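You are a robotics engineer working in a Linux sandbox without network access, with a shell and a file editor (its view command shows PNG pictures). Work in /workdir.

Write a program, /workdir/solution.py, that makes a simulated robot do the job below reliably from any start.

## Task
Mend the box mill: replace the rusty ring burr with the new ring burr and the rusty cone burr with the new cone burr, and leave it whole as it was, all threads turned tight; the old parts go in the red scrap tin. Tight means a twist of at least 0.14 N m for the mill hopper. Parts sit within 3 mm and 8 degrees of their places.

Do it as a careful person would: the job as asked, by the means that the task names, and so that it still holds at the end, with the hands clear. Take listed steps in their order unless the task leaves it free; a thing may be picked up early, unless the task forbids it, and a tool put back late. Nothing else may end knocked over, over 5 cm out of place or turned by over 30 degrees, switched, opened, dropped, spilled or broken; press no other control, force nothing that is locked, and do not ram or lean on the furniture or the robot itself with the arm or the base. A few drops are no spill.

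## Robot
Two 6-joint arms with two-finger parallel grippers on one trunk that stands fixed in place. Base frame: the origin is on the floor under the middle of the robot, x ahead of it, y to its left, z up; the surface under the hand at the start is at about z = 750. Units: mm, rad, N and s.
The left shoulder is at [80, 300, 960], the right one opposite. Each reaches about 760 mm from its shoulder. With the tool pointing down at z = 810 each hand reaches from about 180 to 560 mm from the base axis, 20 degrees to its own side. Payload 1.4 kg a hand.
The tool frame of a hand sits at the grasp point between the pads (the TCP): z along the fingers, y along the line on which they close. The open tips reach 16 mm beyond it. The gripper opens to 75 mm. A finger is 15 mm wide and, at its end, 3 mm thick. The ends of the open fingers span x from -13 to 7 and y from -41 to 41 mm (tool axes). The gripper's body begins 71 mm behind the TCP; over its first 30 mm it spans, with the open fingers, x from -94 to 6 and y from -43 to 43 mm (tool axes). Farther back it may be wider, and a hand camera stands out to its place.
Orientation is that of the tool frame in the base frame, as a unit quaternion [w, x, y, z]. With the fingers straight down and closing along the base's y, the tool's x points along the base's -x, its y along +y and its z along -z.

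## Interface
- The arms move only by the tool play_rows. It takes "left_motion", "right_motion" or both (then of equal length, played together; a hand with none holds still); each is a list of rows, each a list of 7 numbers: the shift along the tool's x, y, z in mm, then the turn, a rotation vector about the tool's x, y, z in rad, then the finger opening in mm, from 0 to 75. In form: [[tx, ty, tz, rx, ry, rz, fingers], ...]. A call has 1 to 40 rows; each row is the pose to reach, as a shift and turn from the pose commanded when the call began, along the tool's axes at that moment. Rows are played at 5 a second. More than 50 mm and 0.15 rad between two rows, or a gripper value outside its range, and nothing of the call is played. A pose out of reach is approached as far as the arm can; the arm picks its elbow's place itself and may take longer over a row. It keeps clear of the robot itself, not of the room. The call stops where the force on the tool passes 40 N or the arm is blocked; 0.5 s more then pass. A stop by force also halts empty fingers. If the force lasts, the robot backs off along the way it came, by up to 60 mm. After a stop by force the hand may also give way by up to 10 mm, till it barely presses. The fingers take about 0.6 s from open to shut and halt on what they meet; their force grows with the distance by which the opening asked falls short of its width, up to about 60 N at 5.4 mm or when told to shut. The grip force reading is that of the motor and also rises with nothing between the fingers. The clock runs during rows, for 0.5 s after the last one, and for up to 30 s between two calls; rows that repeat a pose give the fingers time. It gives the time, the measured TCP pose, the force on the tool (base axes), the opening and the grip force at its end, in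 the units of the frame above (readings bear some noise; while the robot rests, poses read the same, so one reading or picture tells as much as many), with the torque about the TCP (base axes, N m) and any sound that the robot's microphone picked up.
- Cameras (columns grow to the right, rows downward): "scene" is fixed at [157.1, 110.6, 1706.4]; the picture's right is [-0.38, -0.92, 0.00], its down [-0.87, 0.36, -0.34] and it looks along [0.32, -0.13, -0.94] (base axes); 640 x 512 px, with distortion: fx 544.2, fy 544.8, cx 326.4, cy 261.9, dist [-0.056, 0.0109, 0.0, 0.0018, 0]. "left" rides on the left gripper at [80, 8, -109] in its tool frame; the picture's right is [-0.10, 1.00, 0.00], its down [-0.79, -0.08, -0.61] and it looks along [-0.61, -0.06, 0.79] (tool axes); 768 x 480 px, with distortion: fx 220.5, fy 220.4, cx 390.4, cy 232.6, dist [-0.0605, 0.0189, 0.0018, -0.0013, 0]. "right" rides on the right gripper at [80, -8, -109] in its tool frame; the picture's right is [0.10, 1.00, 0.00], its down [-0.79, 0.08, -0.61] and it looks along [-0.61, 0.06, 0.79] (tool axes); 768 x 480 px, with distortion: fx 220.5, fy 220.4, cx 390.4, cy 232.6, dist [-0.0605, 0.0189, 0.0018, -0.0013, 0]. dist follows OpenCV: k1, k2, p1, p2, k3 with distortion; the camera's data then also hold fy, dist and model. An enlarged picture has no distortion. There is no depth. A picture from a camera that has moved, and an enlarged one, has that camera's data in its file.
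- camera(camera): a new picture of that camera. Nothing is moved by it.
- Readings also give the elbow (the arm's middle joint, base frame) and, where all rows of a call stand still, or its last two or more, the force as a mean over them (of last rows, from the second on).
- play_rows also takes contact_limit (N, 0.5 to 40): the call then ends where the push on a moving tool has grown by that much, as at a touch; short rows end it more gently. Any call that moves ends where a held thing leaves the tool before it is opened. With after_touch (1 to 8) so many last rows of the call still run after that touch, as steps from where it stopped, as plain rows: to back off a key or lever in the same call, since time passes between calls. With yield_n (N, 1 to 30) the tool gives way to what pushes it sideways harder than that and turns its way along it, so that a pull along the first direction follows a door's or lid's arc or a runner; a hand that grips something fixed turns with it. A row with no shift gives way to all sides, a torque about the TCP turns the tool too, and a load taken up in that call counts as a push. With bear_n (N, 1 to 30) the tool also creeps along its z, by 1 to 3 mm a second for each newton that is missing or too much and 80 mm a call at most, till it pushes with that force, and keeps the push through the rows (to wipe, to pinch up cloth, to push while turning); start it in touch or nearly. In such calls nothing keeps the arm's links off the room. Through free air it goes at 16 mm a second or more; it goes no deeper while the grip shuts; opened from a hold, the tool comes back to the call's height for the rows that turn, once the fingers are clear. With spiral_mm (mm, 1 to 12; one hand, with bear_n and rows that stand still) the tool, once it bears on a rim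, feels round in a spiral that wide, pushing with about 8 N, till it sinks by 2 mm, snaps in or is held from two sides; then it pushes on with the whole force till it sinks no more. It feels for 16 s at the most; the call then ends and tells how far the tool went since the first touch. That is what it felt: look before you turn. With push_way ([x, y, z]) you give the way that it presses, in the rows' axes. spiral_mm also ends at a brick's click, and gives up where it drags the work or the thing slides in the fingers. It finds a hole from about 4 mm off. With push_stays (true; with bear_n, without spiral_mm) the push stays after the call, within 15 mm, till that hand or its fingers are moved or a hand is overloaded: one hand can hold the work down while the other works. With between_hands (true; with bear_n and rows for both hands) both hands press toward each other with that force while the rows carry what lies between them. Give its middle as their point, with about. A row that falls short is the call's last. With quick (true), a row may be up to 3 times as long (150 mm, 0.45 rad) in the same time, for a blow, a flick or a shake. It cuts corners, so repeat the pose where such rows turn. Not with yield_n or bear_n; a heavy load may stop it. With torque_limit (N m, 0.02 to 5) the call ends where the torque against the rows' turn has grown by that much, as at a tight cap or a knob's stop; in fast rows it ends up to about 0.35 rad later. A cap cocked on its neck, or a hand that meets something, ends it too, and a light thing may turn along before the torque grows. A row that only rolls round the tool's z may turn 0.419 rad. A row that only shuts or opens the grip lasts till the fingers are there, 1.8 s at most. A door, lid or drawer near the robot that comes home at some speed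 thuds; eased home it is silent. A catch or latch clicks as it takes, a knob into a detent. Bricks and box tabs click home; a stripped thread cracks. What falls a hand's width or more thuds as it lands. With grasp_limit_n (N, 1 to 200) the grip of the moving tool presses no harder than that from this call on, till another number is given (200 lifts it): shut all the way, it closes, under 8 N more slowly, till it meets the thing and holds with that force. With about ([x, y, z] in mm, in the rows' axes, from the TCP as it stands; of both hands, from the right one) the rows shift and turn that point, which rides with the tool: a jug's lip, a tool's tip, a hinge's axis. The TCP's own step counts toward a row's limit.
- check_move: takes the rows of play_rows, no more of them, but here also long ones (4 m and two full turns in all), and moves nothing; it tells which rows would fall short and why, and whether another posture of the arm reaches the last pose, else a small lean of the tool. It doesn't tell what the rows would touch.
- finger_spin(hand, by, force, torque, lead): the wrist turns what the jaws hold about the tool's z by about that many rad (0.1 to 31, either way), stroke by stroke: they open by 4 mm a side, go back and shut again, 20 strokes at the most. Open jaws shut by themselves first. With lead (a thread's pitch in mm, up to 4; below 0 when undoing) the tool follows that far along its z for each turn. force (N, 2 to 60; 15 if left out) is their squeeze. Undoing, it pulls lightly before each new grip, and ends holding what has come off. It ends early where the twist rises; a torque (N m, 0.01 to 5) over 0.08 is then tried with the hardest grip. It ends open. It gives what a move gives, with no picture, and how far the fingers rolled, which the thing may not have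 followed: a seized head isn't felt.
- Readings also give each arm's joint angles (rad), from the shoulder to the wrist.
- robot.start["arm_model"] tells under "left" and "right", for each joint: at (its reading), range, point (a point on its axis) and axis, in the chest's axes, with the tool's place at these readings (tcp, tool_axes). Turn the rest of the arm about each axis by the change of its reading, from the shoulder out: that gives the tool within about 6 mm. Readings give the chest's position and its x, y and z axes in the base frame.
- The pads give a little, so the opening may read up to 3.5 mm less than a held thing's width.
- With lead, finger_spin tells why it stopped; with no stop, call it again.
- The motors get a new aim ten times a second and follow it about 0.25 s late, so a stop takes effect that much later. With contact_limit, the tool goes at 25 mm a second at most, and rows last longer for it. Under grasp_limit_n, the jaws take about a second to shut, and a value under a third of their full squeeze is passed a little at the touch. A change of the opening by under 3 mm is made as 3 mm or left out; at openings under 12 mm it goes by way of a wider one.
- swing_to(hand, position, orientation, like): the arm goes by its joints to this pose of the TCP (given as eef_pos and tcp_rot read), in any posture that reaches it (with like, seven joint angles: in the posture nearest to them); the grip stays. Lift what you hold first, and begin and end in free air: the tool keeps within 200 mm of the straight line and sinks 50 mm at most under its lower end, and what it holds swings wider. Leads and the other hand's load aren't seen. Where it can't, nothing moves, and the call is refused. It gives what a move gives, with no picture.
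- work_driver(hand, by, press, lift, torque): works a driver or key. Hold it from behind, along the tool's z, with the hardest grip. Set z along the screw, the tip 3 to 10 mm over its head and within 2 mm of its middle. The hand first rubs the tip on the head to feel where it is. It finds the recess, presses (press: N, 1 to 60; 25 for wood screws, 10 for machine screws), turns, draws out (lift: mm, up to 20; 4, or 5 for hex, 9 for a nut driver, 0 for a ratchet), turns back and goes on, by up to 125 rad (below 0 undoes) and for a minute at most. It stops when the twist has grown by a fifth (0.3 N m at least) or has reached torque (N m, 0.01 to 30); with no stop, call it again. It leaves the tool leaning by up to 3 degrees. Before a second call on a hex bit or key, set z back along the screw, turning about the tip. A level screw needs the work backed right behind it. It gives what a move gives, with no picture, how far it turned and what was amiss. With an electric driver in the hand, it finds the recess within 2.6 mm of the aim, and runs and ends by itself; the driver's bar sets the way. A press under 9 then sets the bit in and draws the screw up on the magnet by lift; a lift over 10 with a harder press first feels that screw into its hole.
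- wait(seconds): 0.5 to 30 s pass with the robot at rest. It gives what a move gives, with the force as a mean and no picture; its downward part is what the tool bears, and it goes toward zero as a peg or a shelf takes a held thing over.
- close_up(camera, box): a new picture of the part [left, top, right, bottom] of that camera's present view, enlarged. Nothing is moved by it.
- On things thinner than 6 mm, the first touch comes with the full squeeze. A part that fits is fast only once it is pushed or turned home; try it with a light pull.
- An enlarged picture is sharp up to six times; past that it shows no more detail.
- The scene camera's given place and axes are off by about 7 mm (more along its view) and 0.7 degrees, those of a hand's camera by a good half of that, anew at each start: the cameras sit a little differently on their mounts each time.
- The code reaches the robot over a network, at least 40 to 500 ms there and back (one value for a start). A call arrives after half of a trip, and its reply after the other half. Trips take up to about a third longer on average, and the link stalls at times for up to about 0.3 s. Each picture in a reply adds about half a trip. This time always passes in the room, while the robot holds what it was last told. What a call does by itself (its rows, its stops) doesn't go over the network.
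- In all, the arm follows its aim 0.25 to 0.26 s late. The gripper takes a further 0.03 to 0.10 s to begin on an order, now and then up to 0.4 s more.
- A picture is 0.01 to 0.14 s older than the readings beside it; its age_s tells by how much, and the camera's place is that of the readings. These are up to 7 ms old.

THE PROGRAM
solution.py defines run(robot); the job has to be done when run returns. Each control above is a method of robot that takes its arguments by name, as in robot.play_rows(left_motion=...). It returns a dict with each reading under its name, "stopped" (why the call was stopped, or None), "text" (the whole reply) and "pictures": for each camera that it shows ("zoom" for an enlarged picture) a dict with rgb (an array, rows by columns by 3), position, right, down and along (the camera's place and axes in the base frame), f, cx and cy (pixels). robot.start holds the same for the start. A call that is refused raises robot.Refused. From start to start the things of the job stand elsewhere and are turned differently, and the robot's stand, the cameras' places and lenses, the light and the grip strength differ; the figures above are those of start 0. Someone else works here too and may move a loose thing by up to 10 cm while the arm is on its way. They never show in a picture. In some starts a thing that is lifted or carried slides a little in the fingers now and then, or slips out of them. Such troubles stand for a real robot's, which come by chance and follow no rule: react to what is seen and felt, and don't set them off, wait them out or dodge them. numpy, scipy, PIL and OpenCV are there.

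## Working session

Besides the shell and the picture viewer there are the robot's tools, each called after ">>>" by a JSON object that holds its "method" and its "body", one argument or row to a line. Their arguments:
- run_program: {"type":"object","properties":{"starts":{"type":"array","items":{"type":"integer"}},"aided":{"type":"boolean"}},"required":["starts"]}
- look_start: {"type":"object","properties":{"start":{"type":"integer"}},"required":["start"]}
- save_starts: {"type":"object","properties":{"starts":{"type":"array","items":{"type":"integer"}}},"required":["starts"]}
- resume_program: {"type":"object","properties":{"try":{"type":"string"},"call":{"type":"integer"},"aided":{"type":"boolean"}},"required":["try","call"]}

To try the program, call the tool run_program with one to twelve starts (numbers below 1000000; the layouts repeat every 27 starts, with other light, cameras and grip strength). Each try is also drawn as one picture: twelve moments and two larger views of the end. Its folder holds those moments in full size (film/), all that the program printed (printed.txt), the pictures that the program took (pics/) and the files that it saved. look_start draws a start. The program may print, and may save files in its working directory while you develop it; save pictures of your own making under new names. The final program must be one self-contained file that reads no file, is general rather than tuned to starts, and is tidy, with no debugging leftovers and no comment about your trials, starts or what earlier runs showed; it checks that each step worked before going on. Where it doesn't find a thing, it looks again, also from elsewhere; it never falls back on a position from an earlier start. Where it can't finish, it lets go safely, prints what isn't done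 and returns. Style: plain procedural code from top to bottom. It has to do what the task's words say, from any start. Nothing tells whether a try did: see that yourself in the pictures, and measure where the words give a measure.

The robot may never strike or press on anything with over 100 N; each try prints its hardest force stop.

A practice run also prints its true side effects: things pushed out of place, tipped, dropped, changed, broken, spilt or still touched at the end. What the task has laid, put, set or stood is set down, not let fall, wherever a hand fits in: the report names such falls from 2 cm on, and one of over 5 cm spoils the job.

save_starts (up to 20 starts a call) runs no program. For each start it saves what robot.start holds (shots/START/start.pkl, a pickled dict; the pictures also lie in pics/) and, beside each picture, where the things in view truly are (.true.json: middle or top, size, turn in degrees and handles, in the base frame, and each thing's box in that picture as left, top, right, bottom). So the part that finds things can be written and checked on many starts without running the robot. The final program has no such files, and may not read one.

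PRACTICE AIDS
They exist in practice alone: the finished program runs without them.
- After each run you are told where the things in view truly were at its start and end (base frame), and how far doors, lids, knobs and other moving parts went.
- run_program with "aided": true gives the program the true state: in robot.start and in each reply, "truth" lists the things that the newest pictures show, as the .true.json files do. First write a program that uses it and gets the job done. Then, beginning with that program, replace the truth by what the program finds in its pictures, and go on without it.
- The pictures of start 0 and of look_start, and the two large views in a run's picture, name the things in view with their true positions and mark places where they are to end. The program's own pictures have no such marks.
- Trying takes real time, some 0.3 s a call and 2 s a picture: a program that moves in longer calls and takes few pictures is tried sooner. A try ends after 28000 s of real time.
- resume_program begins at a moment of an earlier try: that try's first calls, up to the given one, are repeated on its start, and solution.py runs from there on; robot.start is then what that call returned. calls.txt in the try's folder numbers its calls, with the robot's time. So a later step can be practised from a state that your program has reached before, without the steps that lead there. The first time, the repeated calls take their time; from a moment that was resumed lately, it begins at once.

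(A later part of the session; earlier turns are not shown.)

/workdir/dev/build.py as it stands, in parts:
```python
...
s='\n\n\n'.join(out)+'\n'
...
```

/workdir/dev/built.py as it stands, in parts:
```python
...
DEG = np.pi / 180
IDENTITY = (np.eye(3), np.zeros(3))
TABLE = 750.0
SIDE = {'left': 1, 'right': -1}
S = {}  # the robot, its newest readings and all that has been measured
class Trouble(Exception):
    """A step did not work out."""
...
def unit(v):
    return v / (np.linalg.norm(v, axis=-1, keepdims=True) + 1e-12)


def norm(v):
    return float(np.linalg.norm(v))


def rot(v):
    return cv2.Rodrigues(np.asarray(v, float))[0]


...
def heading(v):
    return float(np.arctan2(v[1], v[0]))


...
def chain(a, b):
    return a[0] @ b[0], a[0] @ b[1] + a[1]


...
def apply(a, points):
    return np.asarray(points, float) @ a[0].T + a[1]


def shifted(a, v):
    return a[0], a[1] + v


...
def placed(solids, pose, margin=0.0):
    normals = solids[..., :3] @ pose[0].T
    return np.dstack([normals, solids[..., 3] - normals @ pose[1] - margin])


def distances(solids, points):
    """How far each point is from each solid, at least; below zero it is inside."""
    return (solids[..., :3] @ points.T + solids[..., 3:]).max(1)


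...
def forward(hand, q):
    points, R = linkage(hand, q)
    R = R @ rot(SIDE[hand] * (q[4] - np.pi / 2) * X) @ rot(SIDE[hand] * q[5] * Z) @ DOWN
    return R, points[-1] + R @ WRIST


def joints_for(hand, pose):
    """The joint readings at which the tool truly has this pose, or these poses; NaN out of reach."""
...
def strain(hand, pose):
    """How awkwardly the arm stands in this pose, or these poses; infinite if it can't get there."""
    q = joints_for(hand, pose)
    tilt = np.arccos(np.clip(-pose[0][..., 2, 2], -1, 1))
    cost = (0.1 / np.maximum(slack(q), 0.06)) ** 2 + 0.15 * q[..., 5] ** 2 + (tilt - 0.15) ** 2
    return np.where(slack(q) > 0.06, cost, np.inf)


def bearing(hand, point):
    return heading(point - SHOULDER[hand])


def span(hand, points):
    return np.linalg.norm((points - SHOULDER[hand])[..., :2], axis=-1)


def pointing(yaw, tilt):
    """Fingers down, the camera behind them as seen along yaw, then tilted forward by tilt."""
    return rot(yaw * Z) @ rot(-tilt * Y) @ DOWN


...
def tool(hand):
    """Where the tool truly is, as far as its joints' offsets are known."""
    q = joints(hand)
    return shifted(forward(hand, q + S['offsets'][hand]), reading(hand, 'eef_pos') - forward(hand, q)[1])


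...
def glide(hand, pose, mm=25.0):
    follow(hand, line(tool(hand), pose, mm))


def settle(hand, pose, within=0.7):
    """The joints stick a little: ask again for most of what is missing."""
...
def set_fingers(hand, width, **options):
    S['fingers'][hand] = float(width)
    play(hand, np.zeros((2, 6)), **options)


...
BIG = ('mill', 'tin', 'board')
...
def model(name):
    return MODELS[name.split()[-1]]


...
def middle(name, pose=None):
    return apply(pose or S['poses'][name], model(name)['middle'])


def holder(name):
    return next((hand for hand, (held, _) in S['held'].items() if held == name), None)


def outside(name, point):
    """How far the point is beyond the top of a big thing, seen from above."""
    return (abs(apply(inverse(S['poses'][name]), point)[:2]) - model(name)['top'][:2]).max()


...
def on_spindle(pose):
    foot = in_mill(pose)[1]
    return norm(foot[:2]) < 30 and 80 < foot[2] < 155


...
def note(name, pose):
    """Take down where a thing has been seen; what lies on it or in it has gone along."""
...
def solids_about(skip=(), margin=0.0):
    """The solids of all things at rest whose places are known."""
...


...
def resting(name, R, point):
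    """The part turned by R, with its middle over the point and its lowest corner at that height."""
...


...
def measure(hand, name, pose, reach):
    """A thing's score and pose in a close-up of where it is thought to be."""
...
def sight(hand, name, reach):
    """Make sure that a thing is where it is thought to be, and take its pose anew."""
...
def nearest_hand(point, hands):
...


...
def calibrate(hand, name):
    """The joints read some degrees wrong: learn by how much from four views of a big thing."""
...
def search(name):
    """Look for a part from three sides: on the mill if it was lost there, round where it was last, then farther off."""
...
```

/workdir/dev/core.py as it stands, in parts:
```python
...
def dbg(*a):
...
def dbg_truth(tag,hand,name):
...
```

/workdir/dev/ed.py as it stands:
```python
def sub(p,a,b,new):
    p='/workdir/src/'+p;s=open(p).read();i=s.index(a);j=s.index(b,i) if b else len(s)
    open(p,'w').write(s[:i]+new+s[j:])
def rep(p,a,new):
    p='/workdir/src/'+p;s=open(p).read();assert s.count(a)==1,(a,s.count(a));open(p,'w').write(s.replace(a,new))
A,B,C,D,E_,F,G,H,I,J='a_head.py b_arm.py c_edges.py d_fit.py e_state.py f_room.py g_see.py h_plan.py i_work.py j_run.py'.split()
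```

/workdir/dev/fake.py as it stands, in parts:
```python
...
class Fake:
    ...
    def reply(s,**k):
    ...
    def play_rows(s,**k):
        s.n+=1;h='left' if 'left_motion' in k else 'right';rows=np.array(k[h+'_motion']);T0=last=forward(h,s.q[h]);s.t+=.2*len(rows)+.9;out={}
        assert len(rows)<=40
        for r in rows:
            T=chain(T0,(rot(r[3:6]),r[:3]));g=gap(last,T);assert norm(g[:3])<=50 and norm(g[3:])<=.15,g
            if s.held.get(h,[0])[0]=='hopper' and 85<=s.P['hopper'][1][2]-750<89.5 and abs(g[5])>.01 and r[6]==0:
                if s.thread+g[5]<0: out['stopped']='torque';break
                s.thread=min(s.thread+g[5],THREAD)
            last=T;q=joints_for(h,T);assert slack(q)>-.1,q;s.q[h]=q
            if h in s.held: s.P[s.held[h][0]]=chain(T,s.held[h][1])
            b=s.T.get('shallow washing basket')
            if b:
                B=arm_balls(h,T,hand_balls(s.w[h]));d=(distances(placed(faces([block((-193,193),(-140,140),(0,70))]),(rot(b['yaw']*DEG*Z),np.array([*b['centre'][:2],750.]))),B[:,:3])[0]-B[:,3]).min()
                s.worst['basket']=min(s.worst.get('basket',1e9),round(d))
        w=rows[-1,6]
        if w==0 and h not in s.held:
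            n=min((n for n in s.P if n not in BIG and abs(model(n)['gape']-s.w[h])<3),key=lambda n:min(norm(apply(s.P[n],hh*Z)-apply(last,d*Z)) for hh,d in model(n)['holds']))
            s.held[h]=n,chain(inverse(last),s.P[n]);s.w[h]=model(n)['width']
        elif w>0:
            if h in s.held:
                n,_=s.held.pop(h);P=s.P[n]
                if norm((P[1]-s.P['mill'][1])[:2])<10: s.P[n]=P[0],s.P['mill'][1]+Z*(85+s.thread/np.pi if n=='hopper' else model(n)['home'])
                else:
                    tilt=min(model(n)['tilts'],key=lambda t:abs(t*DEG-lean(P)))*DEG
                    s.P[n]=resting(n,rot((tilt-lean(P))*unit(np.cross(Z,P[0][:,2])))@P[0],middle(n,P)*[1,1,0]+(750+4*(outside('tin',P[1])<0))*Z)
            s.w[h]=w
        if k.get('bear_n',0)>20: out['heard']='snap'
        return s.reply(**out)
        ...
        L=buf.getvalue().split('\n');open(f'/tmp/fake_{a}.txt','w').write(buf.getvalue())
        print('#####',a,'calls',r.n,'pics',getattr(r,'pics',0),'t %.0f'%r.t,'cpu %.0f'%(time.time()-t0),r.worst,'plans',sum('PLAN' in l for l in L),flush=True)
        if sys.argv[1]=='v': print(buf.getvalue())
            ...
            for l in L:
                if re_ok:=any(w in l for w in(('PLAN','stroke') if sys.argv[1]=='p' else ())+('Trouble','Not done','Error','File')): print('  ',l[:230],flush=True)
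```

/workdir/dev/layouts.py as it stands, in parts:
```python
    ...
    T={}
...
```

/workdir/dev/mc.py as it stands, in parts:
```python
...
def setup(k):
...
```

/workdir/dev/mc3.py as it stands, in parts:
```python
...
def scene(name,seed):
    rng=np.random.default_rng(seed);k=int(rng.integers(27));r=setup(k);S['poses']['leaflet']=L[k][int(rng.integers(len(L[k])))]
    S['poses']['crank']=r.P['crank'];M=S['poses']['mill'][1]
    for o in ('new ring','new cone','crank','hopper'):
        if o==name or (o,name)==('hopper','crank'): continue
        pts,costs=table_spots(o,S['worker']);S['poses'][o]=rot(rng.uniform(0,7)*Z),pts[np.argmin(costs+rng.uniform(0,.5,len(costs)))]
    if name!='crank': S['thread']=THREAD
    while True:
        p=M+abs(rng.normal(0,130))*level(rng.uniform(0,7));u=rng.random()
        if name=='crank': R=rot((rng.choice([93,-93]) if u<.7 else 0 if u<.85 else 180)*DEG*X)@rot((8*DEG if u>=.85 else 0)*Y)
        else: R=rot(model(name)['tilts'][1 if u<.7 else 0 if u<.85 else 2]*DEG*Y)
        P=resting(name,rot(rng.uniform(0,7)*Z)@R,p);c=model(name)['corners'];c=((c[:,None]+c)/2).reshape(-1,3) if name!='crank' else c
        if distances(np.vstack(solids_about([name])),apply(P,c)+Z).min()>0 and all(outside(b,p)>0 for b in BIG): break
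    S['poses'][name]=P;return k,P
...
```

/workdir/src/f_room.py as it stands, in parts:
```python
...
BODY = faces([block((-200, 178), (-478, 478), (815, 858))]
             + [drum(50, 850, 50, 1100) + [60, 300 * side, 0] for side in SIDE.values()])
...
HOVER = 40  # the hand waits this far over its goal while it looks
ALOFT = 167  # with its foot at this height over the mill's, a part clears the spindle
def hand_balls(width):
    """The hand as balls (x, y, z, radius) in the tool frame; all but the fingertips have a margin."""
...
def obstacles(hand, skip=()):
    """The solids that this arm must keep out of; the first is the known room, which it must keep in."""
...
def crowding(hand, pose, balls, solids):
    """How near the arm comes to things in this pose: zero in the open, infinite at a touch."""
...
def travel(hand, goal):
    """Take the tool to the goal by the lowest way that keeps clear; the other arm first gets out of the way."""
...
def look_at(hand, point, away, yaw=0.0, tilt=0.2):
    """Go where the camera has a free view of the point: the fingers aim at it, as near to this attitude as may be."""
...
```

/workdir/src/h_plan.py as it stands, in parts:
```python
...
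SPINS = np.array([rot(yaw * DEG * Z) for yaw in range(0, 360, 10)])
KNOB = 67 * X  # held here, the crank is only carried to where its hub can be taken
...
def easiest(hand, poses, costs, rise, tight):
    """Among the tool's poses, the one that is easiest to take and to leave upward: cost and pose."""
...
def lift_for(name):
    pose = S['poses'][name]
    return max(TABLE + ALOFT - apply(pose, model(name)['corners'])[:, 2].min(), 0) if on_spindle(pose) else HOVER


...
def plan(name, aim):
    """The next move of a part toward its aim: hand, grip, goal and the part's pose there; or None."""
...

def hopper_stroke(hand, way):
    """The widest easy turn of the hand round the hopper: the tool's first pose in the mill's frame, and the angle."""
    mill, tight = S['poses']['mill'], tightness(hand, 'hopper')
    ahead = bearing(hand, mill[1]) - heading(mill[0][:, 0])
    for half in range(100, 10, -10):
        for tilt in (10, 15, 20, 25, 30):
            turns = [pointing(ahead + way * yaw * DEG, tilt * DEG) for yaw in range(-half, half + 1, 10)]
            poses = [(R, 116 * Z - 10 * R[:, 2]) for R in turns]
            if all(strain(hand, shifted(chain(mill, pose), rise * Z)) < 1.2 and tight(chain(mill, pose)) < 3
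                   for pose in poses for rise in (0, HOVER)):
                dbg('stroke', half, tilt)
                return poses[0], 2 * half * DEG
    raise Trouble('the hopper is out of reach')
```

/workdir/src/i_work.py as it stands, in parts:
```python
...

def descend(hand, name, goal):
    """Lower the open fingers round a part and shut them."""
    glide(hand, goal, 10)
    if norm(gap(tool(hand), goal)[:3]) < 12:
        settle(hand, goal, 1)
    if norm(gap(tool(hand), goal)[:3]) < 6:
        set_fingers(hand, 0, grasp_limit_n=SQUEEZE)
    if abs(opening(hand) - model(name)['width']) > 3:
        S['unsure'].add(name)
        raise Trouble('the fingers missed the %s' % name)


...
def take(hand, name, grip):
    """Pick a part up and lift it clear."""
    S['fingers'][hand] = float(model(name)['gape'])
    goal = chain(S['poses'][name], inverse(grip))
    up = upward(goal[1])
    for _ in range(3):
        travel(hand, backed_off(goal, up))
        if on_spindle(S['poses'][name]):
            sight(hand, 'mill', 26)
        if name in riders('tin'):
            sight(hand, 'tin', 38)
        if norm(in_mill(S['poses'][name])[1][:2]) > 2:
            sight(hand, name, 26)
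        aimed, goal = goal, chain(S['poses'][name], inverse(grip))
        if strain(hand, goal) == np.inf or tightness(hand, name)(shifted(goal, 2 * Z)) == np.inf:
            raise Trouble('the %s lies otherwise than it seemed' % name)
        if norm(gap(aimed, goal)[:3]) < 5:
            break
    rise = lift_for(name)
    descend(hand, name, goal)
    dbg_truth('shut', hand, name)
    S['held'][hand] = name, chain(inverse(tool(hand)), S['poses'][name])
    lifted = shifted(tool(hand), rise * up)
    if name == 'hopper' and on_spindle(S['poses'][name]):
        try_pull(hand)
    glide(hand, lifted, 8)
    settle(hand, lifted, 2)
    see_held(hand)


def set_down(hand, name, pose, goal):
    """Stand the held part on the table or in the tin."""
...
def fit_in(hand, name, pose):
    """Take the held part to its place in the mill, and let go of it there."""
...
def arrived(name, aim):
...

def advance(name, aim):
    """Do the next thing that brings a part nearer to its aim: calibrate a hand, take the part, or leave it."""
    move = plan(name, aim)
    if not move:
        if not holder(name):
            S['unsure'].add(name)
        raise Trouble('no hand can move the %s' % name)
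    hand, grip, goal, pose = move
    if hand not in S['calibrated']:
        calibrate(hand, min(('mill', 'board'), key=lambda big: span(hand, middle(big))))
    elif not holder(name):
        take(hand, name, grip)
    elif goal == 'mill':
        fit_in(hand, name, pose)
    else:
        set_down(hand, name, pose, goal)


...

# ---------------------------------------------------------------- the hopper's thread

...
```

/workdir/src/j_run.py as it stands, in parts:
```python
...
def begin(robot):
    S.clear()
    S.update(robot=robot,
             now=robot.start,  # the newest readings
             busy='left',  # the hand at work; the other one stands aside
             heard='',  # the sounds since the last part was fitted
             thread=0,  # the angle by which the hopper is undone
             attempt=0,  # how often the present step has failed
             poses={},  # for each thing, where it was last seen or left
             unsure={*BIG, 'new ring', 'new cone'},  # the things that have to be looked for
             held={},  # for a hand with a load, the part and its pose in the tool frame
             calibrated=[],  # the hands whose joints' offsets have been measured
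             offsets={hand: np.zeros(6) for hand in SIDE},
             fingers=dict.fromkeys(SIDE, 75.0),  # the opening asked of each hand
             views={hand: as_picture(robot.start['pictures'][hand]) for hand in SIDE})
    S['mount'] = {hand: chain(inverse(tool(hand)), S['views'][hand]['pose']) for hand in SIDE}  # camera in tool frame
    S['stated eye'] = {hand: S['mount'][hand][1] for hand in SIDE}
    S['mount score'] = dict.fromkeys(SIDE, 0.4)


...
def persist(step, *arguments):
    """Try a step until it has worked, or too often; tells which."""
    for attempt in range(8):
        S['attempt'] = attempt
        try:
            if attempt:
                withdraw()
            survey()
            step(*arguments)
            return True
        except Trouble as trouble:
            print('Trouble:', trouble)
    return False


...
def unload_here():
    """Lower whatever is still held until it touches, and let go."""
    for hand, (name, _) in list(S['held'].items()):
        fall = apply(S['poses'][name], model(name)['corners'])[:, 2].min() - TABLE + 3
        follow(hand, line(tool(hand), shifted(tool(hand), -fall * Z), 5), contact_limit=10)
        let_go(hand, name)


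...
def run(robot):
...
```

```bash
cd /workdir/dev; export OMP_NUM_THREADS=1 OPENBLAS_NUM_THREADS=1; python3 - <<'E'
from ed import *
rep(H,'''def hopper_stroke(hand, way):''','''def plan_shove(hand, name):
    """How shut fingers can push a part over the table to where it has more room or is easier to reach:
    the tool's first pose and its shift; or None."""
    pose, ahead, fingers = S['poses'][name], bearing(hand, middle(name)), hand_balls(0)
    corners = apply(pose, model(name)['corners']) + Z
    others = np.vstack(solids_about([name]) + [placed(BODY, shifted(IDENTITY, -70 * Z))])
    solids, own = obstacles(hand, [name]), placed(model(name)['solids'], pose)
    R = np.array([rot(ahead * Z) @ rot(aside * X - tip * Y) @ pointing(yaw, 0) for aside in (-0.4, 0, 0.4)
                  for tip in np.arange(-0.4, 0.9, 0.2) for yaw in np.arange(-1.5, 1.6, 0.5)])

    def room(shift):
        return distances(others, corners + shift).min()

    def ease(shift):
        return min(room(shift), 90) - 0.5 * max(abs(span(hand, middle(name) + shift) - 380) - 100, 0)

    def tight(first, last):
        cost = crowding(hand, first, fingers, np.vstack([solids, own]))
        for passed, there in ((shifted(first, HOVER * Z), np.vstack([solids, own])), (last, solids)):
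            cost += cost < np.inf and crowding(hand, passed, fingers, there) + strain(hand, passed)
        return cost

    points = apply(pose, [10 * Z, KNOB + 17 * Z] if name == 'crank' else [model(name)['middle']])
    points[:, 2] = corners[:, 2].min() + 6
    for way in sorted(SPINS[::2, :, 0], key=lambda way: -ease(50 * way)):
        if ease(50 * way) < ease(0) + 3 or min(room(k * way) for k in (10, 25, 50)) < min(room(0) - 2, 10):
            continue
        for point in points:
            shift = (model(name)['width'] / 2 + 60) * way
            poses = R, point + 35 * way - shift - 16 * R[:, :, 2]
            _, first = easiest(hand, poses, 0, HOVER, lambda first: tight(first, shifted(first, shift)))
            if first:
                dbg('SHOVE', name, hand, point, way, 'gain', ease(50 * way) - ease(0))
                return first, shift
    return None


def hopper_stroke(hand, way):''')
sub(I,'def advance(name, aim):','# ---------------------------------------------------------------- the hopper','''def shove(name):
    """Push a part that lies awkwardly on the table a little way, if that will help; it is then looked for anew."""
    hand = nearest_hand(middle(name), S['calibrated'])
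    look_at(hand, middle(name), 100)
    sight(hand, name, 26)
    for other in S['poses'].keys() - {*BIG, 'leaflet', name} - S['unsure']:
        if norm(middle(other) - middle(name)) < 90 and not on_spindle(S['poses'][other]):
            score, pose = measure(hand, other, S['poses'][other], 26)
            if score > model(other)['sure']:
                note(other, pose)
    push = plan_shove(hand, name)
    if push:
        first, shift = push
        set_fingers(hand, 0)
        travel(hand, shifted(first, HOVER * Z))
        glide(hand, first, 8)
        settle(hand, first, 2)
        S['unsure'].add(name)
        glide(hand, shifted(first, shift), 4)
        glide(hand, shifted(tool(hand), -0.2 * shift), 8)
        glide(hand, shifted(tool(hand), HOVER * Z), 8)
        S['poses'][name] = shifted(S['poses'][name], 0.6 * shift)


def advance(name, aim):
    """Do the next thing that brings a part nearer to its aim: calibrate a hand, take the part, or leave it."""
    S['balks'] = 0 if holder(name) else S['balks'] + 1
    move = plan(name, aim)
    if not move:
        if not holder(name):
            S['unsure'].add(name)
        raise Trouble('no hand can move the %s' % name)
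    hand, grip, goal, pose = move
    if hand not in S['calibrated']:
        calibrate(hand, min(('mill', 'board'), key=lambda big: span(hand, middle(big))))
    elif not holder(name):
        take(hand, name, grip)
    elif goal == 'mill':
        fit_in(hand, name, pose)
    else:
        set_down(hand, name, pose, goal)


def bring(name, aim):
    """Get a part to its aim, by way of the table where one grip or one hand won't do."""
    for _ in range(12):
        if name in S['unsure']:
            search(name)
        if arrived(name, aim):
            return
        if S['balks'] > 1 and not holder(name) and apply(S['poses'][name], model(name)['corners'])[:, 2].min() < TABLE + 10:
            S['balks'] = 1
            shove(name)
        else:
            advance(name, aim)
    raise Trouble('the %s does not get there' % name)


''')
rep(I,'''    S['balks'] = 0 if holder(name) else S['balks'] + 1
    move = plan(name, aim)
    if not move:
        if not holder(name):
            S['unsure'].add(name)
''','''    move = plan(name, aim)
    if not move:
        if not holder(name):
            S['unsure'].add(name)
            S['balks'] += 1
''')
rep(I,'''            raise Trouble('the %s lies otherwise than it seemed' % name)''','''            S['balks'] += 1
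            raise Trouble('the %s lies otherwise than it seemed' % name)''')
rep(I,'''    descend(hand, name, goal)
    dbg_truth('shut', hand, name)
''','''    descend(hand, name, goal)
    dbg_truth('shut', hand, name)
    S['balks'] = 0
''')
rep(I,'''        if S['balks'] > 1 and not holder(name) and apply(S['poses'][name], model(name)['corners'])[:, 2].min() < TABLE + 10:
''','''        if S['balks'] > 1 and underside(name) < TABLE + 10:
''')
rep(E_,'''def holder(name):''','''def underside(name):
    return apply(S['poses'][name], model(name)['corners'])[:, 2].min()


def holder(name):''')
rep(H,'''    pose = S['poses'][name]
    return max(TABLE + ALOFT - apply(pose, model(name)['corners'])[:, 2].min(), 0) if on_spindle(pose) else HOVER''','''    return max(TABLE + ALOFT - underside(name), 0) if on_spindle(S['poses'][name]) else HOVER''')
rep(H,"points[:, 2] = corners[:, 2].min() + 6","points[:, 2] = underside(name) + 7")
rep(J,"fall = apply(S['poses'][name], model(name)['corners'])[:, 2].min() - TABLE + 3","fall = underside(name) - TABLE + 3")
rep(J,'''             poses={},''','''             balks=0,  # how often in a row no grip was to be had on a part
             poses={},''')
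rep(J,'''    for attempt in range(8):''','''    S['balks'] = 0
    for attempt in range(8):''')
E
python3 build.py
cat > mc4.py <<'E'
from mc3 import *
def tries(name):
    out=[]
    for k in range(4):
        m=attempt(name)
        if m: return out+['ok']
        hand=nearest_hand(middle(name),SIDE);t=time.time()
        with contextlib.redirect_stdout(io.StringIO()): p=plan_shove(hand,name)
        if not p: return out+['none %.0fs'%(time.time()-t)]
        S['poses'][name]=shifted(S['poses'][name],unit(p[1])*(38+model(name)['width']/2));out.append('%d/%.0fs'%(heading(p[1])/DEG,time.time()-t))
    return out
if sys.argv[1]=='214':
    setup(25);S['poses']['new ring']=np.eye(3),np.array([272,57,750.]);S['poses']['new cone']=np.eye(3),np.array([250,-64,750.])
    R=rot(5*DEG*Z)@rot(92*DEG*X);S['poses']['crank']=R,np.array([271,68,760.])-R@[34,0,15];p=plan_shove('left','crank');print(p,tries('crank'))
else:
    name=sys.argv[1].replace('_',' ')
    for seed in eval(sys.argv[2]):
        k,P=scene(name,seed);c=middle(name);print(name,seed,'span %.0f mill %.0f'%(min(span(h,c) for h in SIDE),outside('mill',c)),tries(name),flush=True)
E
( (python3 mc4.py 214; timeout 60 python3 mc4.py crank "[44,98,109,117]"; timeout 80 python3 mc4.py new_ring "[1,6,12,13,40,42,53,56,87,108,112]") > /tmp/fa.txt 2>&1 & (timeout 60 python3 mc4.py hopper "[0,12,15,102,107,144,155]"; timeout 90 python3 mc4.py new_cone "[13,15,18,42,45,48,54,56,57,77,92,93,106]") > /tmp/fb.txt 2>&1; wait); cat /tmp/fa.txt /tmp/fb.txt
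```

```text
unused local leaflet_edges eye
1924 lines; longest 120 ; >130: 0
[0] SHOVE crank left [236.69  70.01 755.26] [0.17 0.98 0.  ] gain 33.0
((array([[-0.24,  0.97,  0.  ],
       [ 0.97,  0.24,  0.  ],
       [ 0.  ,  0.  , -1.  ]]), array([230.76,  36.38, 771.26])), array([12.01, 68.1 ,  0.  ])) ['80/0s', 'ok']
crank 44 span 446 mill 56 ['40/0s', 'ok']
crank 98 span 122 mill 207 ['none 1s']
crank 109 span 540 mill 33 ['119/0s', 'ok']
crank 117 span 629 mill 62 ['none 0s']
new ring 1 span 606 mill 91 ['100/0s', '100/0s', 'ok']
new ring 6 span 506 mill 45 ['0/0s', 'ok']
new ring 12 span 513 mill 55 ['-40/0s', 'ok']
new ring 13 span 522 mill 30 ['-19/0s', 'ok']
new ring 40 span 503 mill 58 ['80/0s', 'ok']
new ring 42 span 588 mill 49 ['-40/0s', '59/0s', '119/0s', '140/0s']
new ring 53 span 518 mill 41 ['-19/0s', 'ok']
new ring 56 span 247 mill 202 ['-80/0s', 'ok']
new ring 87 span 581 mill 106 ['100/0s', '80/0s', 'ok']
new ring 108 span 476 mill 28 ['-120/0s', 'ok']
new ring 112 span 393 mill 37 ['59/0s', 'ok']
hopper 0 span 554 mill 56 ['none 0s']
hopper 12 span 549 mill 92 ['-40/0s', 'ok']
hopper 15 span 540 mill 86 ['none 0s']
hopper 102 span 153 mill 224 ['-59/0s', 'ok']
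hopper 107 span 560 mill 44 ['-19/0s', '-80/0s', 'none 0s']
hopper 144 span 456 mill 40 ['80/0s', 'ok']
hopper 155 span 631 mill 59 ['none 0s']
new cone 13 span 564 mill 41 ['none 0s']
new cone 15 span 485 mill 33 ['-80/0s', 'ok']
new cone 18 span 549 mill 43 ['none 0s']
new cone 42 span 537 mill 16 ['none 0s']
new cone 45 span 526 mill 27 ['-160/0s', '-140/0s', 'ok']
new cone 48 span 605 mill 89 ['none 0s']
new cone 54 span 582 mill 29 ['none 0s']
new cone 56 span 573 mill 89 ['140/0s', 'ok']
new cone 57 span 518 mill 43 ['100/0s', '-19/0s', 'ok']
new cone 77 span 419 mill 31 ['59/0s', 'ok']
new cone 92 span 395 mill 22 ['-80/0s', 'ok']
new cone 93 span 499 mill 38 ['100/0s', 'ok']
new cone 106 span 404 mill 28 ['none 0s']
```

```bash
cd /workdir/dev; export OMP_NUM_THREADS=1 OPENBLAS_NUM_THREADS=1; python3 - <<'E'
from ed import *
sub(H,'def plan_shove(hand, name):','def hopper_stroke(hand, way):','''def plan_shove(hand, name):
    """How shut fingers can push a part over the table to where it has more room or is easier to reach:
    the tool's first pose and its shift; or None."""
    pose, fingers, solids = S['poses'][name], hand_balls(0), obstacles(hand, [name])
    corners = apply(pose, model(name)['corners']) + Z
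    others = np.vstack(solids_about([name]) + [placed(BODY, shifted(IDENTITY, -70 * Z))])
    untouched = np.vstack([solids, placed(model(name)['solids'], pose)])
    R = np.array([rot(bearing(hand, pose[1]) * Z) @ rot(aside * X - tip * Y) @ pointing(yaw, 0)
                  for aside in (-0.4, 0, 0.4) for tip in np.arange(-0.4, 0.9, 0.2) for yaw in np.arange(-1.5, 2, 0.5)])

    def room(shift):
        return distances(others, corners + shift).min()

    def ease(shift):
        return min(room(shift), 90) - 0.5 * max(abs(span(hand, middle(name) + shift) - 380) - 100, 0)

    def tight(first, shift):
        cost = 0
        for step, there in ((0, untouched), (HOVER * Z, untouched), (shift / 2, solids), (shift, solids)):
            if cost < np.inf:
                cost += crowding(hand, shifted(first, step), fingers, there) + strain(hand, shifted(first, step))
        return cost

    points = apply(pose, [10 * Z, KNOB + 17 * Z] if name == 'crank' else [model(name)['middle']])
    points[:, 2] = underside(name) + 7
    for way in sorted(SPINS[::2, :, 0], key=lambda way: -ease(50 * way)):
        shift = (model(name)['width'] / 2 + 60) * way
        if ease(50 * way) > ease(0) + 3 and min(room(k * way) for k in (10, 25, 50)) > min(room(0) - 2, 10):
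            for point in points:
                poses = R, point + 35 * way - shift - 16 * R[:, :, 2]
                _, choice = easiest(hand, poses, 0, HOVER, lambda first: tight(first, shift))
                if choice:
                    dbg('SHOVE', name, hand, point, way, 'gain', ease(50 * way) - ease(0))
                    return choice, shift
    return None


''')
E
python3 build.py
cat > fake2.py <<'E'
from fake import *
class Dropper(Fake):
    def play_rows(s,**k):
        h='left' if 'left_motion' in k else 'right';rows=np.array(k[h+'_motion'])
        if s.drop and s.held.get(h,[0])[0]==s.drop[0] and s.P[s.drop[0]][1][2]>905:
            n,_=s.held.pop(h);s.P[n]=s.drop[1](s);s.drop=None;s.w[h]=0;return s.reply()
        T0=forward(h,s.q[h])
        if rows[-1,6]==0 and h not in s.held and (s.w[h]==0 or T0[1][2]>800 and s.w[h]==75 and S['balks']):
            T=chain(T0,(rot(rows[-1,3:6]),rows[-1,:3]));s.q[h]=joints_for(h,T);s.w[h]=0;s.n+=1;d=T[1]-T0[1]
            if abs(d[2])<3 and norm(d)>50 and T[1][2]<790: s.P[s.lost]=shifted(s.P[s.lost],unit(d)*45*[1,1,0]);print('PUSHED')
            return s.reply()
        return super().play_rows(**k)
def crook(s):
    R=rot(5*DEG*Z)@rot(92*DEG*X);return R,s.P['new ring'][1]+[-1,11,10]-R@[34,0,15]
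lying=lambda n,x,y,yaw:lambda s:resting(n,rot(yaw*DEG*Z)@rot(model(n)['tilts'][1]*DEG*Y),np.array([x,y,750.]))
C={'a':(8,'hopper',lying('hopper',593,38,120)),'b':(25,'crank',crook),'c':(8,'hopper',lying('hopper',593,38,240)),'d':(16,'hopper',lying('hopper',598,206,20)),'e':(4,'hopper',lying('hopper',540,40,120))}
for a in sys.argv[1:]:
    k,n,f=C[a];r=Dropper(k);r.drop=n,f;r.lost=n;buf=io.StringIO();t0=time.time()
    with contextlib.redirect_stdout(buf):
        try: core.run(r)
        except Exception:
            import traceback;traceback.print_exc(file=sys.stdout)
    print('#####',a,'calls',r.n,'cpu %.0f'%(time.time()-t0),r.worst,S['calibrated'])
    for l in buf.getvalue().split('\n'):
        if any(w in l for w in('Trouble','Not done','Error','File','SHOVE','PUSHED','mended','PLAN '+n)): print('  ',l[:170],flush=True)
E
(timeout 200 python3 fake2.py a b e > /tmp/fa.txt 2>&1 & timeout 200 python3 fake2.py c d > /tmp/fb.txt 2>&1; python3 mc4.py 214 >> /tmp/fb.txt; wait); cat /tmp/fa.txt /tmp/fb.txt
```

```text
unused local leaflet_edges eye
1924 lines; longest 120 ; >130: 0
##### a calls 299 cpu 36 {} ['right', 'left']
   [97] PLAN hopper right -> table 1.81 slant 20 | from [476. -55. 877.] tilt 20 q [ 1.26  0.82  1.56 -0.03] | to [338.  -3. 788.] tilt 20 q [ 1.88  0.34  1.55 -0.05] lean 0
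   [104] PLAN hopper right -> table 1.2 slant 20 | from [476. -55. 955.] tilt 20 q [ 0.95  1.13  1.56 -0.03] | to [338.  -3. 788.] tilt 20 q [ 1.88  0.34  1.55 -0.05] lean 0
   Trouble: the hopper slipped from the fingers
   [115] PLAN hopper left -> table 6.47 slant 45 | from [587.  48. 787.] tilt 45 q [ 1.25  0.23  1.1  -0.53] | to [344.   6. 786.] tilt 45 q [1.68 0.68 0.79 1.4 ] lean 0
   [125] PLAN hopper left -> table 2.47 slant 45 | from [587.  48. 787.] tilt 45 q [ 1.25  0.23  1.1  -0.53] | to [344.   6. 786.] tilt 45 q [1.68 0.68 0.79 1.4 ] lean 0
   [131] PLAN hopper left -> table 1.85 slant 45 | from [587.  48. 827.] tilt 45 q [ 1.21  0.34  1.1  -0.53] | to [344.   6. 786.] tilt 45 q [1.68 0.68 0.79 1.4 ] lean 0
   [213] PLAN hopper right -> mill 0.88 slant 20 | from [338.  -3. 788.] tilt 20 q [ 1.88  0.34  1.56 -0.02] | to [476. -55. 877.] tilt 20 q [ 1.25  0.83  1.51 -0.16] lean 0
   [219] PLAN hopper right -> mill 0.61 slant 20 | from [338.  -3. 828.] tilt 20 q [ 1.82  0.47  1.56 -0.02] | to [476. -55. 877.] tilt 20 q [ 1.25  0.83  1.51 -0.16] lean 0
   The mill is mended and the old burrs are in the tin.
##### b calls 354 cpu 48 {'basket': 130} ['left', 'right']
   [76] PLAN crank left -> table 2.58 slant 5 | from [449. 246. 912.] tilt 5 q [1.36 1.15 1.62 0.63] | to [408. 130. 771.] tilt 5 q [ 1.67  0.66  1.52 -0.55] lean 0
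   [83] PLAN crank left -> table 1.86 slant 5 | from [449. 246. 938.] tilt 5 q [1.27 1.25 1.62 0.63] | to [408. 130. 771.] tilt 5 q [ 1.67  0.66  1.52 -0.55] lean 0
   Trouble: the crank slipped from the fingers
   Trouble: no hand can move the crank
   Trouble: no hand can move the crank
   [116] SHOVE crank left [264.69  93.01 755.26] [0.17 0.98 0.  ] gain 32.43
   PUSHED
   [130] PLAN crank right -> table 6.25 slant 60 | from [273. 127. 768.] tilt 32 q [ 1.71  0.2   1.26 -0.54] | to [306. 195. 775.] tilt 42 q [0.96 0.79 0.85 1.77] lean 18
   [138] PLAN crank right -> table 3.9 slant 60 | from [273. 127. 808.] tilt 32 q [ 1.68  0.32  1.26 -0.54] | to [306. 195. 775.] tilt 42 q [0.96 0.79 0.85 1.77] lean 18
   [328] PLAN crank left -> mill 1.9 slant 5 | from [303. 200. 771.] tilt 5 q [ 2.35  0.42  1.49 -1.25] | to [450. 247. 912.] tilt 5 q [ 1.4   1.16  1.5  -1.  ] lean 0
   [334] PLAN crank left -> mill 0.82 slant 5 | from [303. 200. 811.] tilt 5 q [ 2.3   0.6   1.49 -1.25] | to [450. 247. 912.] tilt 5 q [ 1.4   1.16  1.5  -1.  ] lean 0
   The mill is mended and the old burrs are in the tin.
##### e calls 315 cpu 39 {'basket': 61} ['right', 'left']
   [114] PLAN hopper right -> table 2.02 slant 20 | from [413. -61. 877.] tilt 20 q [1.62 0.69 1.63 0.17] | to [ 437. -201.  788.] tilt 20 q [1.96 0.3  1.6  0.08] lean 0
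   [121] PLAN hopper right -> table 1.43 slant 20 | from [413. -61. 955.] tilt 20 q [1.37 0.98 1.63 0.17] | to [ 437. -201.  788.] tilt 20 q [1.96 0.3  1.6  0.08] lean 0
   Trouble: the hopper slipped from the fingers
   [132] PLAN hopper left -> table 8.0 slant 45 | from [534.  50. 787.] tilt 45 q [ 1.6   0.05  1.12 -0.5 ] | to [344.  46. 786.] tilt 45 q [1.68 0.79 0.82 1.22] lean 0
   [142] PLAN hopper left -> table 4.0 slant 45 | from [534.  50. 787.] tilt 45 q [ 1.6   0.05  1.12 -0.5 ] | to [344.  46. 786.] tilt 45 q [1.68 0.79 0.82 1.22] lean 0
   [148] PLAN hopper left -> table 3.26 slant 45 | from [534.  50. 827.] tilt 45 q [ 1.57  0.16  1.12 -0.5 ] | to [344.  46. 786.] tilt 45 q [1.68 0.79 0.82 1.22] lean 0
   [229] PLAN hopper right -> mill 0.99 slant 15 | from [340.  37. 789.] tilt 15 q [ 1.55  0.62  1.42 -0.61] | to [414. -61. 878.] tilt 15 q [1.49 0.82 1.59 0.07] lean 0
   [235] PLAN hopper right -> mill 0.58 slant 15 | from [340.  37. 829.] tilt 15 q [ 1.5   0.75  1.42 -0.61] | to [414. -61. 878.] tilt 15 q [1.49 0.82 1.59 0.07] lean 0
   The mill is mended and the old burrs are in the tin.
##### c calls 313 cpu 37 {} ['right', 'left']
   [97] PLAN hopper right -> table 1.81 slant 20 | from [476. -55. 877.] tilt 20 q [ 1.26  0.82  1.56 -0.03] | to [338.  -3. 788.] tilt 20 q [ 1.88  0.34  1.55 -0.05] lean 0
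   [104] PLAN hopper right -> table 1.2 slant 20 | from [476. -55. 955.] tilt 20 q [ 0.95  1.13  1.56 -0.03] | to [338.  -3. 788.] tilt 20 q [ 1.88  0.34  1.55 -0.05] lean 0
   Trouble: the hopper slipped from the fingers
   [115] PLAN hopper left -> side 7.86 slant 95 | from [588.  37. 789.] tilt 21 q [0.73 0.85 1.42 1.4 ] | to [337.   4. 793.] tilt 5 q [ 1.51  0.77  1.56 -0.08] lean 100
   [125] PLAN hopper left -> side 3.86 slant 95 | from [588.  37. 789.] tilt 21 q [0.73 0.85 1.42 1.4 ] | to [337.   4. 793.] tilt 5 q [ 1.51  0.77  1.56 -0.08] lean 100
   [131] PLAN hopper left -> side 1.81 slant 95 | from [588.  37. 829.] tilt 21 q [0.63 0.98 1.42 1.4 ] | to [337.   4. 793.] tilt 5 q [ 1.51  0.77  1.56 -0.08] lean 100
   [139] PLAN hopper left -> table 2.39 slant 55 | from [334.   8. 787.] tilt 35 q [ 2.22 -0.13  1.51 -0.09] | to [343.   5. 791.] tilt 45 q [1.68 0.69 0.79 1.4 ] lean 10
   [145] PLAN hopper left -> table 2.04 slant 55 | from [334.   8. 827.] tilt 35 q [ 2.17  0.03  1.51 -0.09] | to [343.   5. 791.] tilt 45 q [1.68 0.69 0.79 1.4 ] lean 10
   [227] PLAN hopper right -> mill 0.88 slant 20 | from [338.  -3. 788.] tilt 20 q [ 1.88  0.34  1.56 -0.02] | to [476. -55. 877.] tilt 20 q [ 1.25  0.83  1.51 -0.16] lean 0
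   [233] PLAN hopper right -> mill 0.61 slant 20 | from [338.  -3. 828.] tilt 20 q [ 1.82  0.47  1.56 -0.02] | to [476. -55. 877.] tilt 20 q [ 1.25  0.83  1.51 -0.16] lean 0
   The mill is mended and the old burrs are in the tin.
##### d calls 342 cpu 42 {'basket': 96} ['left', 'right']
   [138] PLAN hopper left -> table 2.17 slant 15 | from [452. 184. 878.] tilt 15 q [ 1.59  0.79  1.57 -0.01] | to [418.  42. 789.] tilt 15 q [ 1.56  0.57  1.55 -0.07] lean 0
   [145] PLAN hopper left -> table 1.61 slant 15 | from [452. 184. 956.] tilt 15 q [ 1.35  1.08  1.57 -0.01] | to [418.  42. 789.] tilt 15 q [ 1.56  0.57  1.55 -0.07] lean 0
   Trouble: the hopper slipped from the fingers
   [156] PLAN hopper left -> side 7.37 slant 100 | from [599. 210. 789.] tilt 22 q [0.82 0.85 1.33 0.47] | to [320. 222. 789.] tilt 10 q [2.32 0.57 1.74 1.76] lean 90
   [162] PLAN hopper left -> side 2.94 slant 100 | from [599. 210. 829.] tilt 22 q [0.72 0.98 1.33 0.47] | to [320. 222. 789.] tilt 10 q [2.32 0.57 1.74 1.76] lean 90
   [169] PLAN hopper left -> table 3.17 slant 60 | from [320. 229. 788.] tilt 30 q [2.32 0.48 1.06 1.3 ] | to [318. 227. 790.] tilt 50 q [ 2.6   0.08  0.72 -1.26] lean 10
   [175] PLAN hopper left -> table 2.37 slant 60 | from [320. 229. 828.] tilt 30 q [2.29 0.64 1.06 1.3 ] | to [318. 227. 790.] tilt 50 q [ 2.6   0.08  0.72 -1.26] lean 10
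   [256] PLAN hopper left -> mill 1.06 slant 20 | from [317. 222. 788.] tilt 20 q [ 2.49  0.17  1.41 -0.46] | to [451. 184. 877.] tilt 20 q [ 1.72  0.65  1.55 -0.06] lean 0
   [262] PLAN hopper left -> mill 0.57 slant 20 | from [317. 222. 828.] tilt 20 q [ 2.42  0.36  1.41 -0.46] | to [451. 184. 877.] tilt 20 q [ 1.72  0.65  1.55 -0.06] lean 0
   The mill is mended and the old burrs are in the tin.
[0] SHOVE crank left [236.69  70.01 755.26] [0.17 0.98 0.  ] gain 33.0
((array([[-0.17,  0.98,  0.  ],
       [ 0.98,  0.17,  0.  ],
       [ 0.  ,  0.  , -1.  ]]), array([230.76,  36.38, 771.26])), array([12.01, 68.1 ,  0.  ])) ['80/0s', 'ok']
```

```bash
cd /workdir; python3 dev/build.py go; awk 'length>120' solution.py; wc -l solution.py; md5sum solution.py; cp solution.py dev/solution_047.py; python3 -c "import ast;ast.parse(open('solution.py').read())"; grep -n "^import\|^from" solution.py; diff dev/solution_044.py solution.py
```

```text
unused local leaflet_edges eye
1924 lines; longest 120 ; >130: 0
1923 solution.py
72457f2176ef23ccf3d5e1a1f02b5f15  solution.py
8:from contextlib import suppress
10:import cv2
11:import numpy as np
12:from scipy.spatial.transform import Rotation
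673a674,677
> def underside(name):
>     return apply(S['poses'][name], model(name)['corners'])[:, 2].min()
> 
> 
784c788
<     room = fence(known, 140 + 25 * S['attempt'], 0.3)
---
>     room = fence(known, 140 + 25 * min(S['attempt'], 5), 0.3)
859c863
<     yaw += 0.15 * S['attempt'] * (-1) ** S['attempt']  # each new attempt looks from elsewhere
---
>     yaw += 0.15 * (S['attempt'] % 6) * (-1) ** S['attempt']  # each new attempt looks from elsewhere
1301,1302c1305
<     pose = S['poses'][name]
<     return max(TABLE + ALOFT - apply(pose, model(name)['corners'])[:, 2].min(), 0) if on_spindle(pose) else HOVER
---
>     return max(TABLE + ALOFT - underside(name), 0) if on_spindle(S['poses'][name]) else HOVER
1409c1412
<     """The next move of a part toward its aim: hand, grip, goal and the part's pose there."""
---
>     """The next move of a part toward its aim: hand, grip, goal and the part's pose there; or None."""
1414c1417,1418
<         ways = [(cost, hand, grip) for hand in S['calibrated'] for cost, grip in grips(hand, name)]
---
>         ways = [(cost + 4 * (hand not in S['calibrated']), hand, grip)
>                 for hand in SIDE for cost, grip in grips(hand, name)]
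1424,1426c1428,1464
<     if not holder(name):
<         S['unsure'].add(name)
<     raise Trouble('no hand can move the %s' % name)
---
>     return None
> 
> 
> def plan_shove(hand, name):
>     """How shut fingers can push a part over the table to where it has more room or is easier to reach:
>     the tool's first pose and its shift; or None."""
>     pose, fingers, solids = S['poses'][name], hand_balls(0), obstacles(hand, [name])
>     corners = apply(pose, model(name)['corners']) + Z
>     others = np.vstack(solids_about([name]) + [placed(BODY, shifted(IDENTITY, -70 * Z))])
>     untouched = np.vstack([solids, placed(model(name)['solids'], pose)])
>     R = np.array([rot(bearing(hand, pose[1]) * Z) @ rot(aside * X - tip * Y) @ pointing(yaw, 0)
>                   for aside in (-0.4, 0, 0.4) for tip in np.arange(-0.4, 0.9, 0.2) for yaw in np.arange(-1.5, 2, 0.5)])
> 
>     def room(shift):
>         return distances(others, corners + shift).min()
> 
>     def ease(shift):
>         return min(room(shift), 90) - 0.5 * max(abs(span(hand, middle(name) + shift) - 380) - 100, 0)
> 
>     def tight(first, shift):
>         cost = 0
>         for step, there in ((0, untouched), (HOVER * Z, untouched), (shift / 2, solids), (shift, solids)):
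>             if cost < np.inf:
>                 cost += crowding(hand, shifted(first, step), fingers, there) + strain(hand, shifted(first, step))
>         return cost
> 
>     points = apply(pose, [10 * Z, KNOB + 17 * Z] if name == 'crank' else [model(name)['middle']])
>     points[:, 2] = underside(name) + 7
>     for way in sorted(SPINS[::2, :, 0], key=lambda way: -ease(50 * way)):
>         shift = (model(name)['width'] / 2 + 60) * way
>         if ease(50 * way) > ease(0) + 3 and min(room(k * way) for k in (10, 25, 50)) > min(room(0) - 2, 10):
>             for point in points:
>                 poses = R, point + 35 * way - shift - 16 * R[:, :, 2]
>                 _, choice = easiest(hand, poses, 0, HOVER, lambda first: tight(first, shift))
>                 if choice:
>                     return choice, shift
>     return None
1497a1536
>             S['balks'] += 1
1502a1542
>     S['balks'] = 0
1608a1649,1691
> def shove(name):
>     """Push a part that lies awkwardly on the table a little way, if that will help; it is then looked for anew."""
>     hand = nearest_hand(middle(name), S['calibrated'])
>     look_at(hand, middle(name), 100)
>     sight(hand, name, 26)
>     for other in S['poses'].keys() - {*BIG, 'leaflet', name} - S['unsure']:
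>         if norm(middle(other) - middle(name)) < 90 and not on_spindle(S['poses'][other]):
>             score, pose = measure(hand, other, S['poses'][other], 26)
>             if score > model(other)['sure']:
>                 note(other, pose)
>     push = plan_shove(hand, name)
>     if push:
>         first, shift = push
>         set_fingers(hand, 0)
>         travel(hand, shifted(first, HOVER * Z))
>         glide(hand, first, 8)
>         settle(hand, first, 2)
>         S['unsure'].add(name)
>         glide(hand, shifted(first, shift), 4)
>         glide(hand, shifted(tool(hand), -0.2 * shift), 8)
>         glide(hand, shifted(tool(hand), HOVER * Z), 8)
>         S['poses'][name] = shifted(S['poses'][name], 0.6 * shift)
> 
> 
> def advance(name, aim):
>     """Do the next thing that brings a part nearer to its aim: calibrate a hand, take the part, or leave it."""
>     move = plan(name, aim)
>     if not move:
>         if not holder(name):
>             S['unsure'].add(name)
>             S['balks'] += 1
>         raise Trouble('no hand can move the %s' % name)
>     hand, grip, goal, pose = move
>     if hand not in S['calibrated']:
>         calibrate(hand, min(('mill', 'board'), key=lambda big: span(hand, middle(big))))
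>     elif not holder(name):
>         take(hand, name, grip)
>     elif goal == 'mill':
>         fit_in(hand, name, pose)
>     else:
>         set_down(hand, name, pose, goal)
> 
> 
1611c1694
<     for _ in range(5):
---
>     for _ in range(12):
1616,1621c1699,1701
<         if not holder(name):
<             hand, grip, _, _ = plan(name, aim)
<             take(hand, name, grip)
<         hand, _, goal, pose = plan(name, aim)
<         if goal == 'mill':
<             fit_in(hand, name, pose)
---
>         if S['balks'] > 1 and underside(name) < TABLE + 10:
>             S['balks'] = 1
>             shove(name)
1623c1703
<             set_down(hand, name, pose, goal)
---
>             advance(name, aim)
1708a1789
>              balks=0,  # how often in a row no grip was to be had on a part
1784c1865,1866
<     for attempt in range(6):
---
>     S['balks'] = 0
>     for attempt in range(8):
1800,1802c1882,1883
<     for hand, (name, _) in list(S['held'].items()):
<         _, _, goal, pose = plan(name, 'table')
<         set_down(hand, name, pose, goal)
---
>     for name, _ in list(S['held'].values()):
>         advance(name, 'table')
1808c1889
<         fall = apply(S['poses'][name], model(name)['corners'])[:, 2].min() - TABLE + 3
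---
>         fall = underside(name) - TABLE + 3
```

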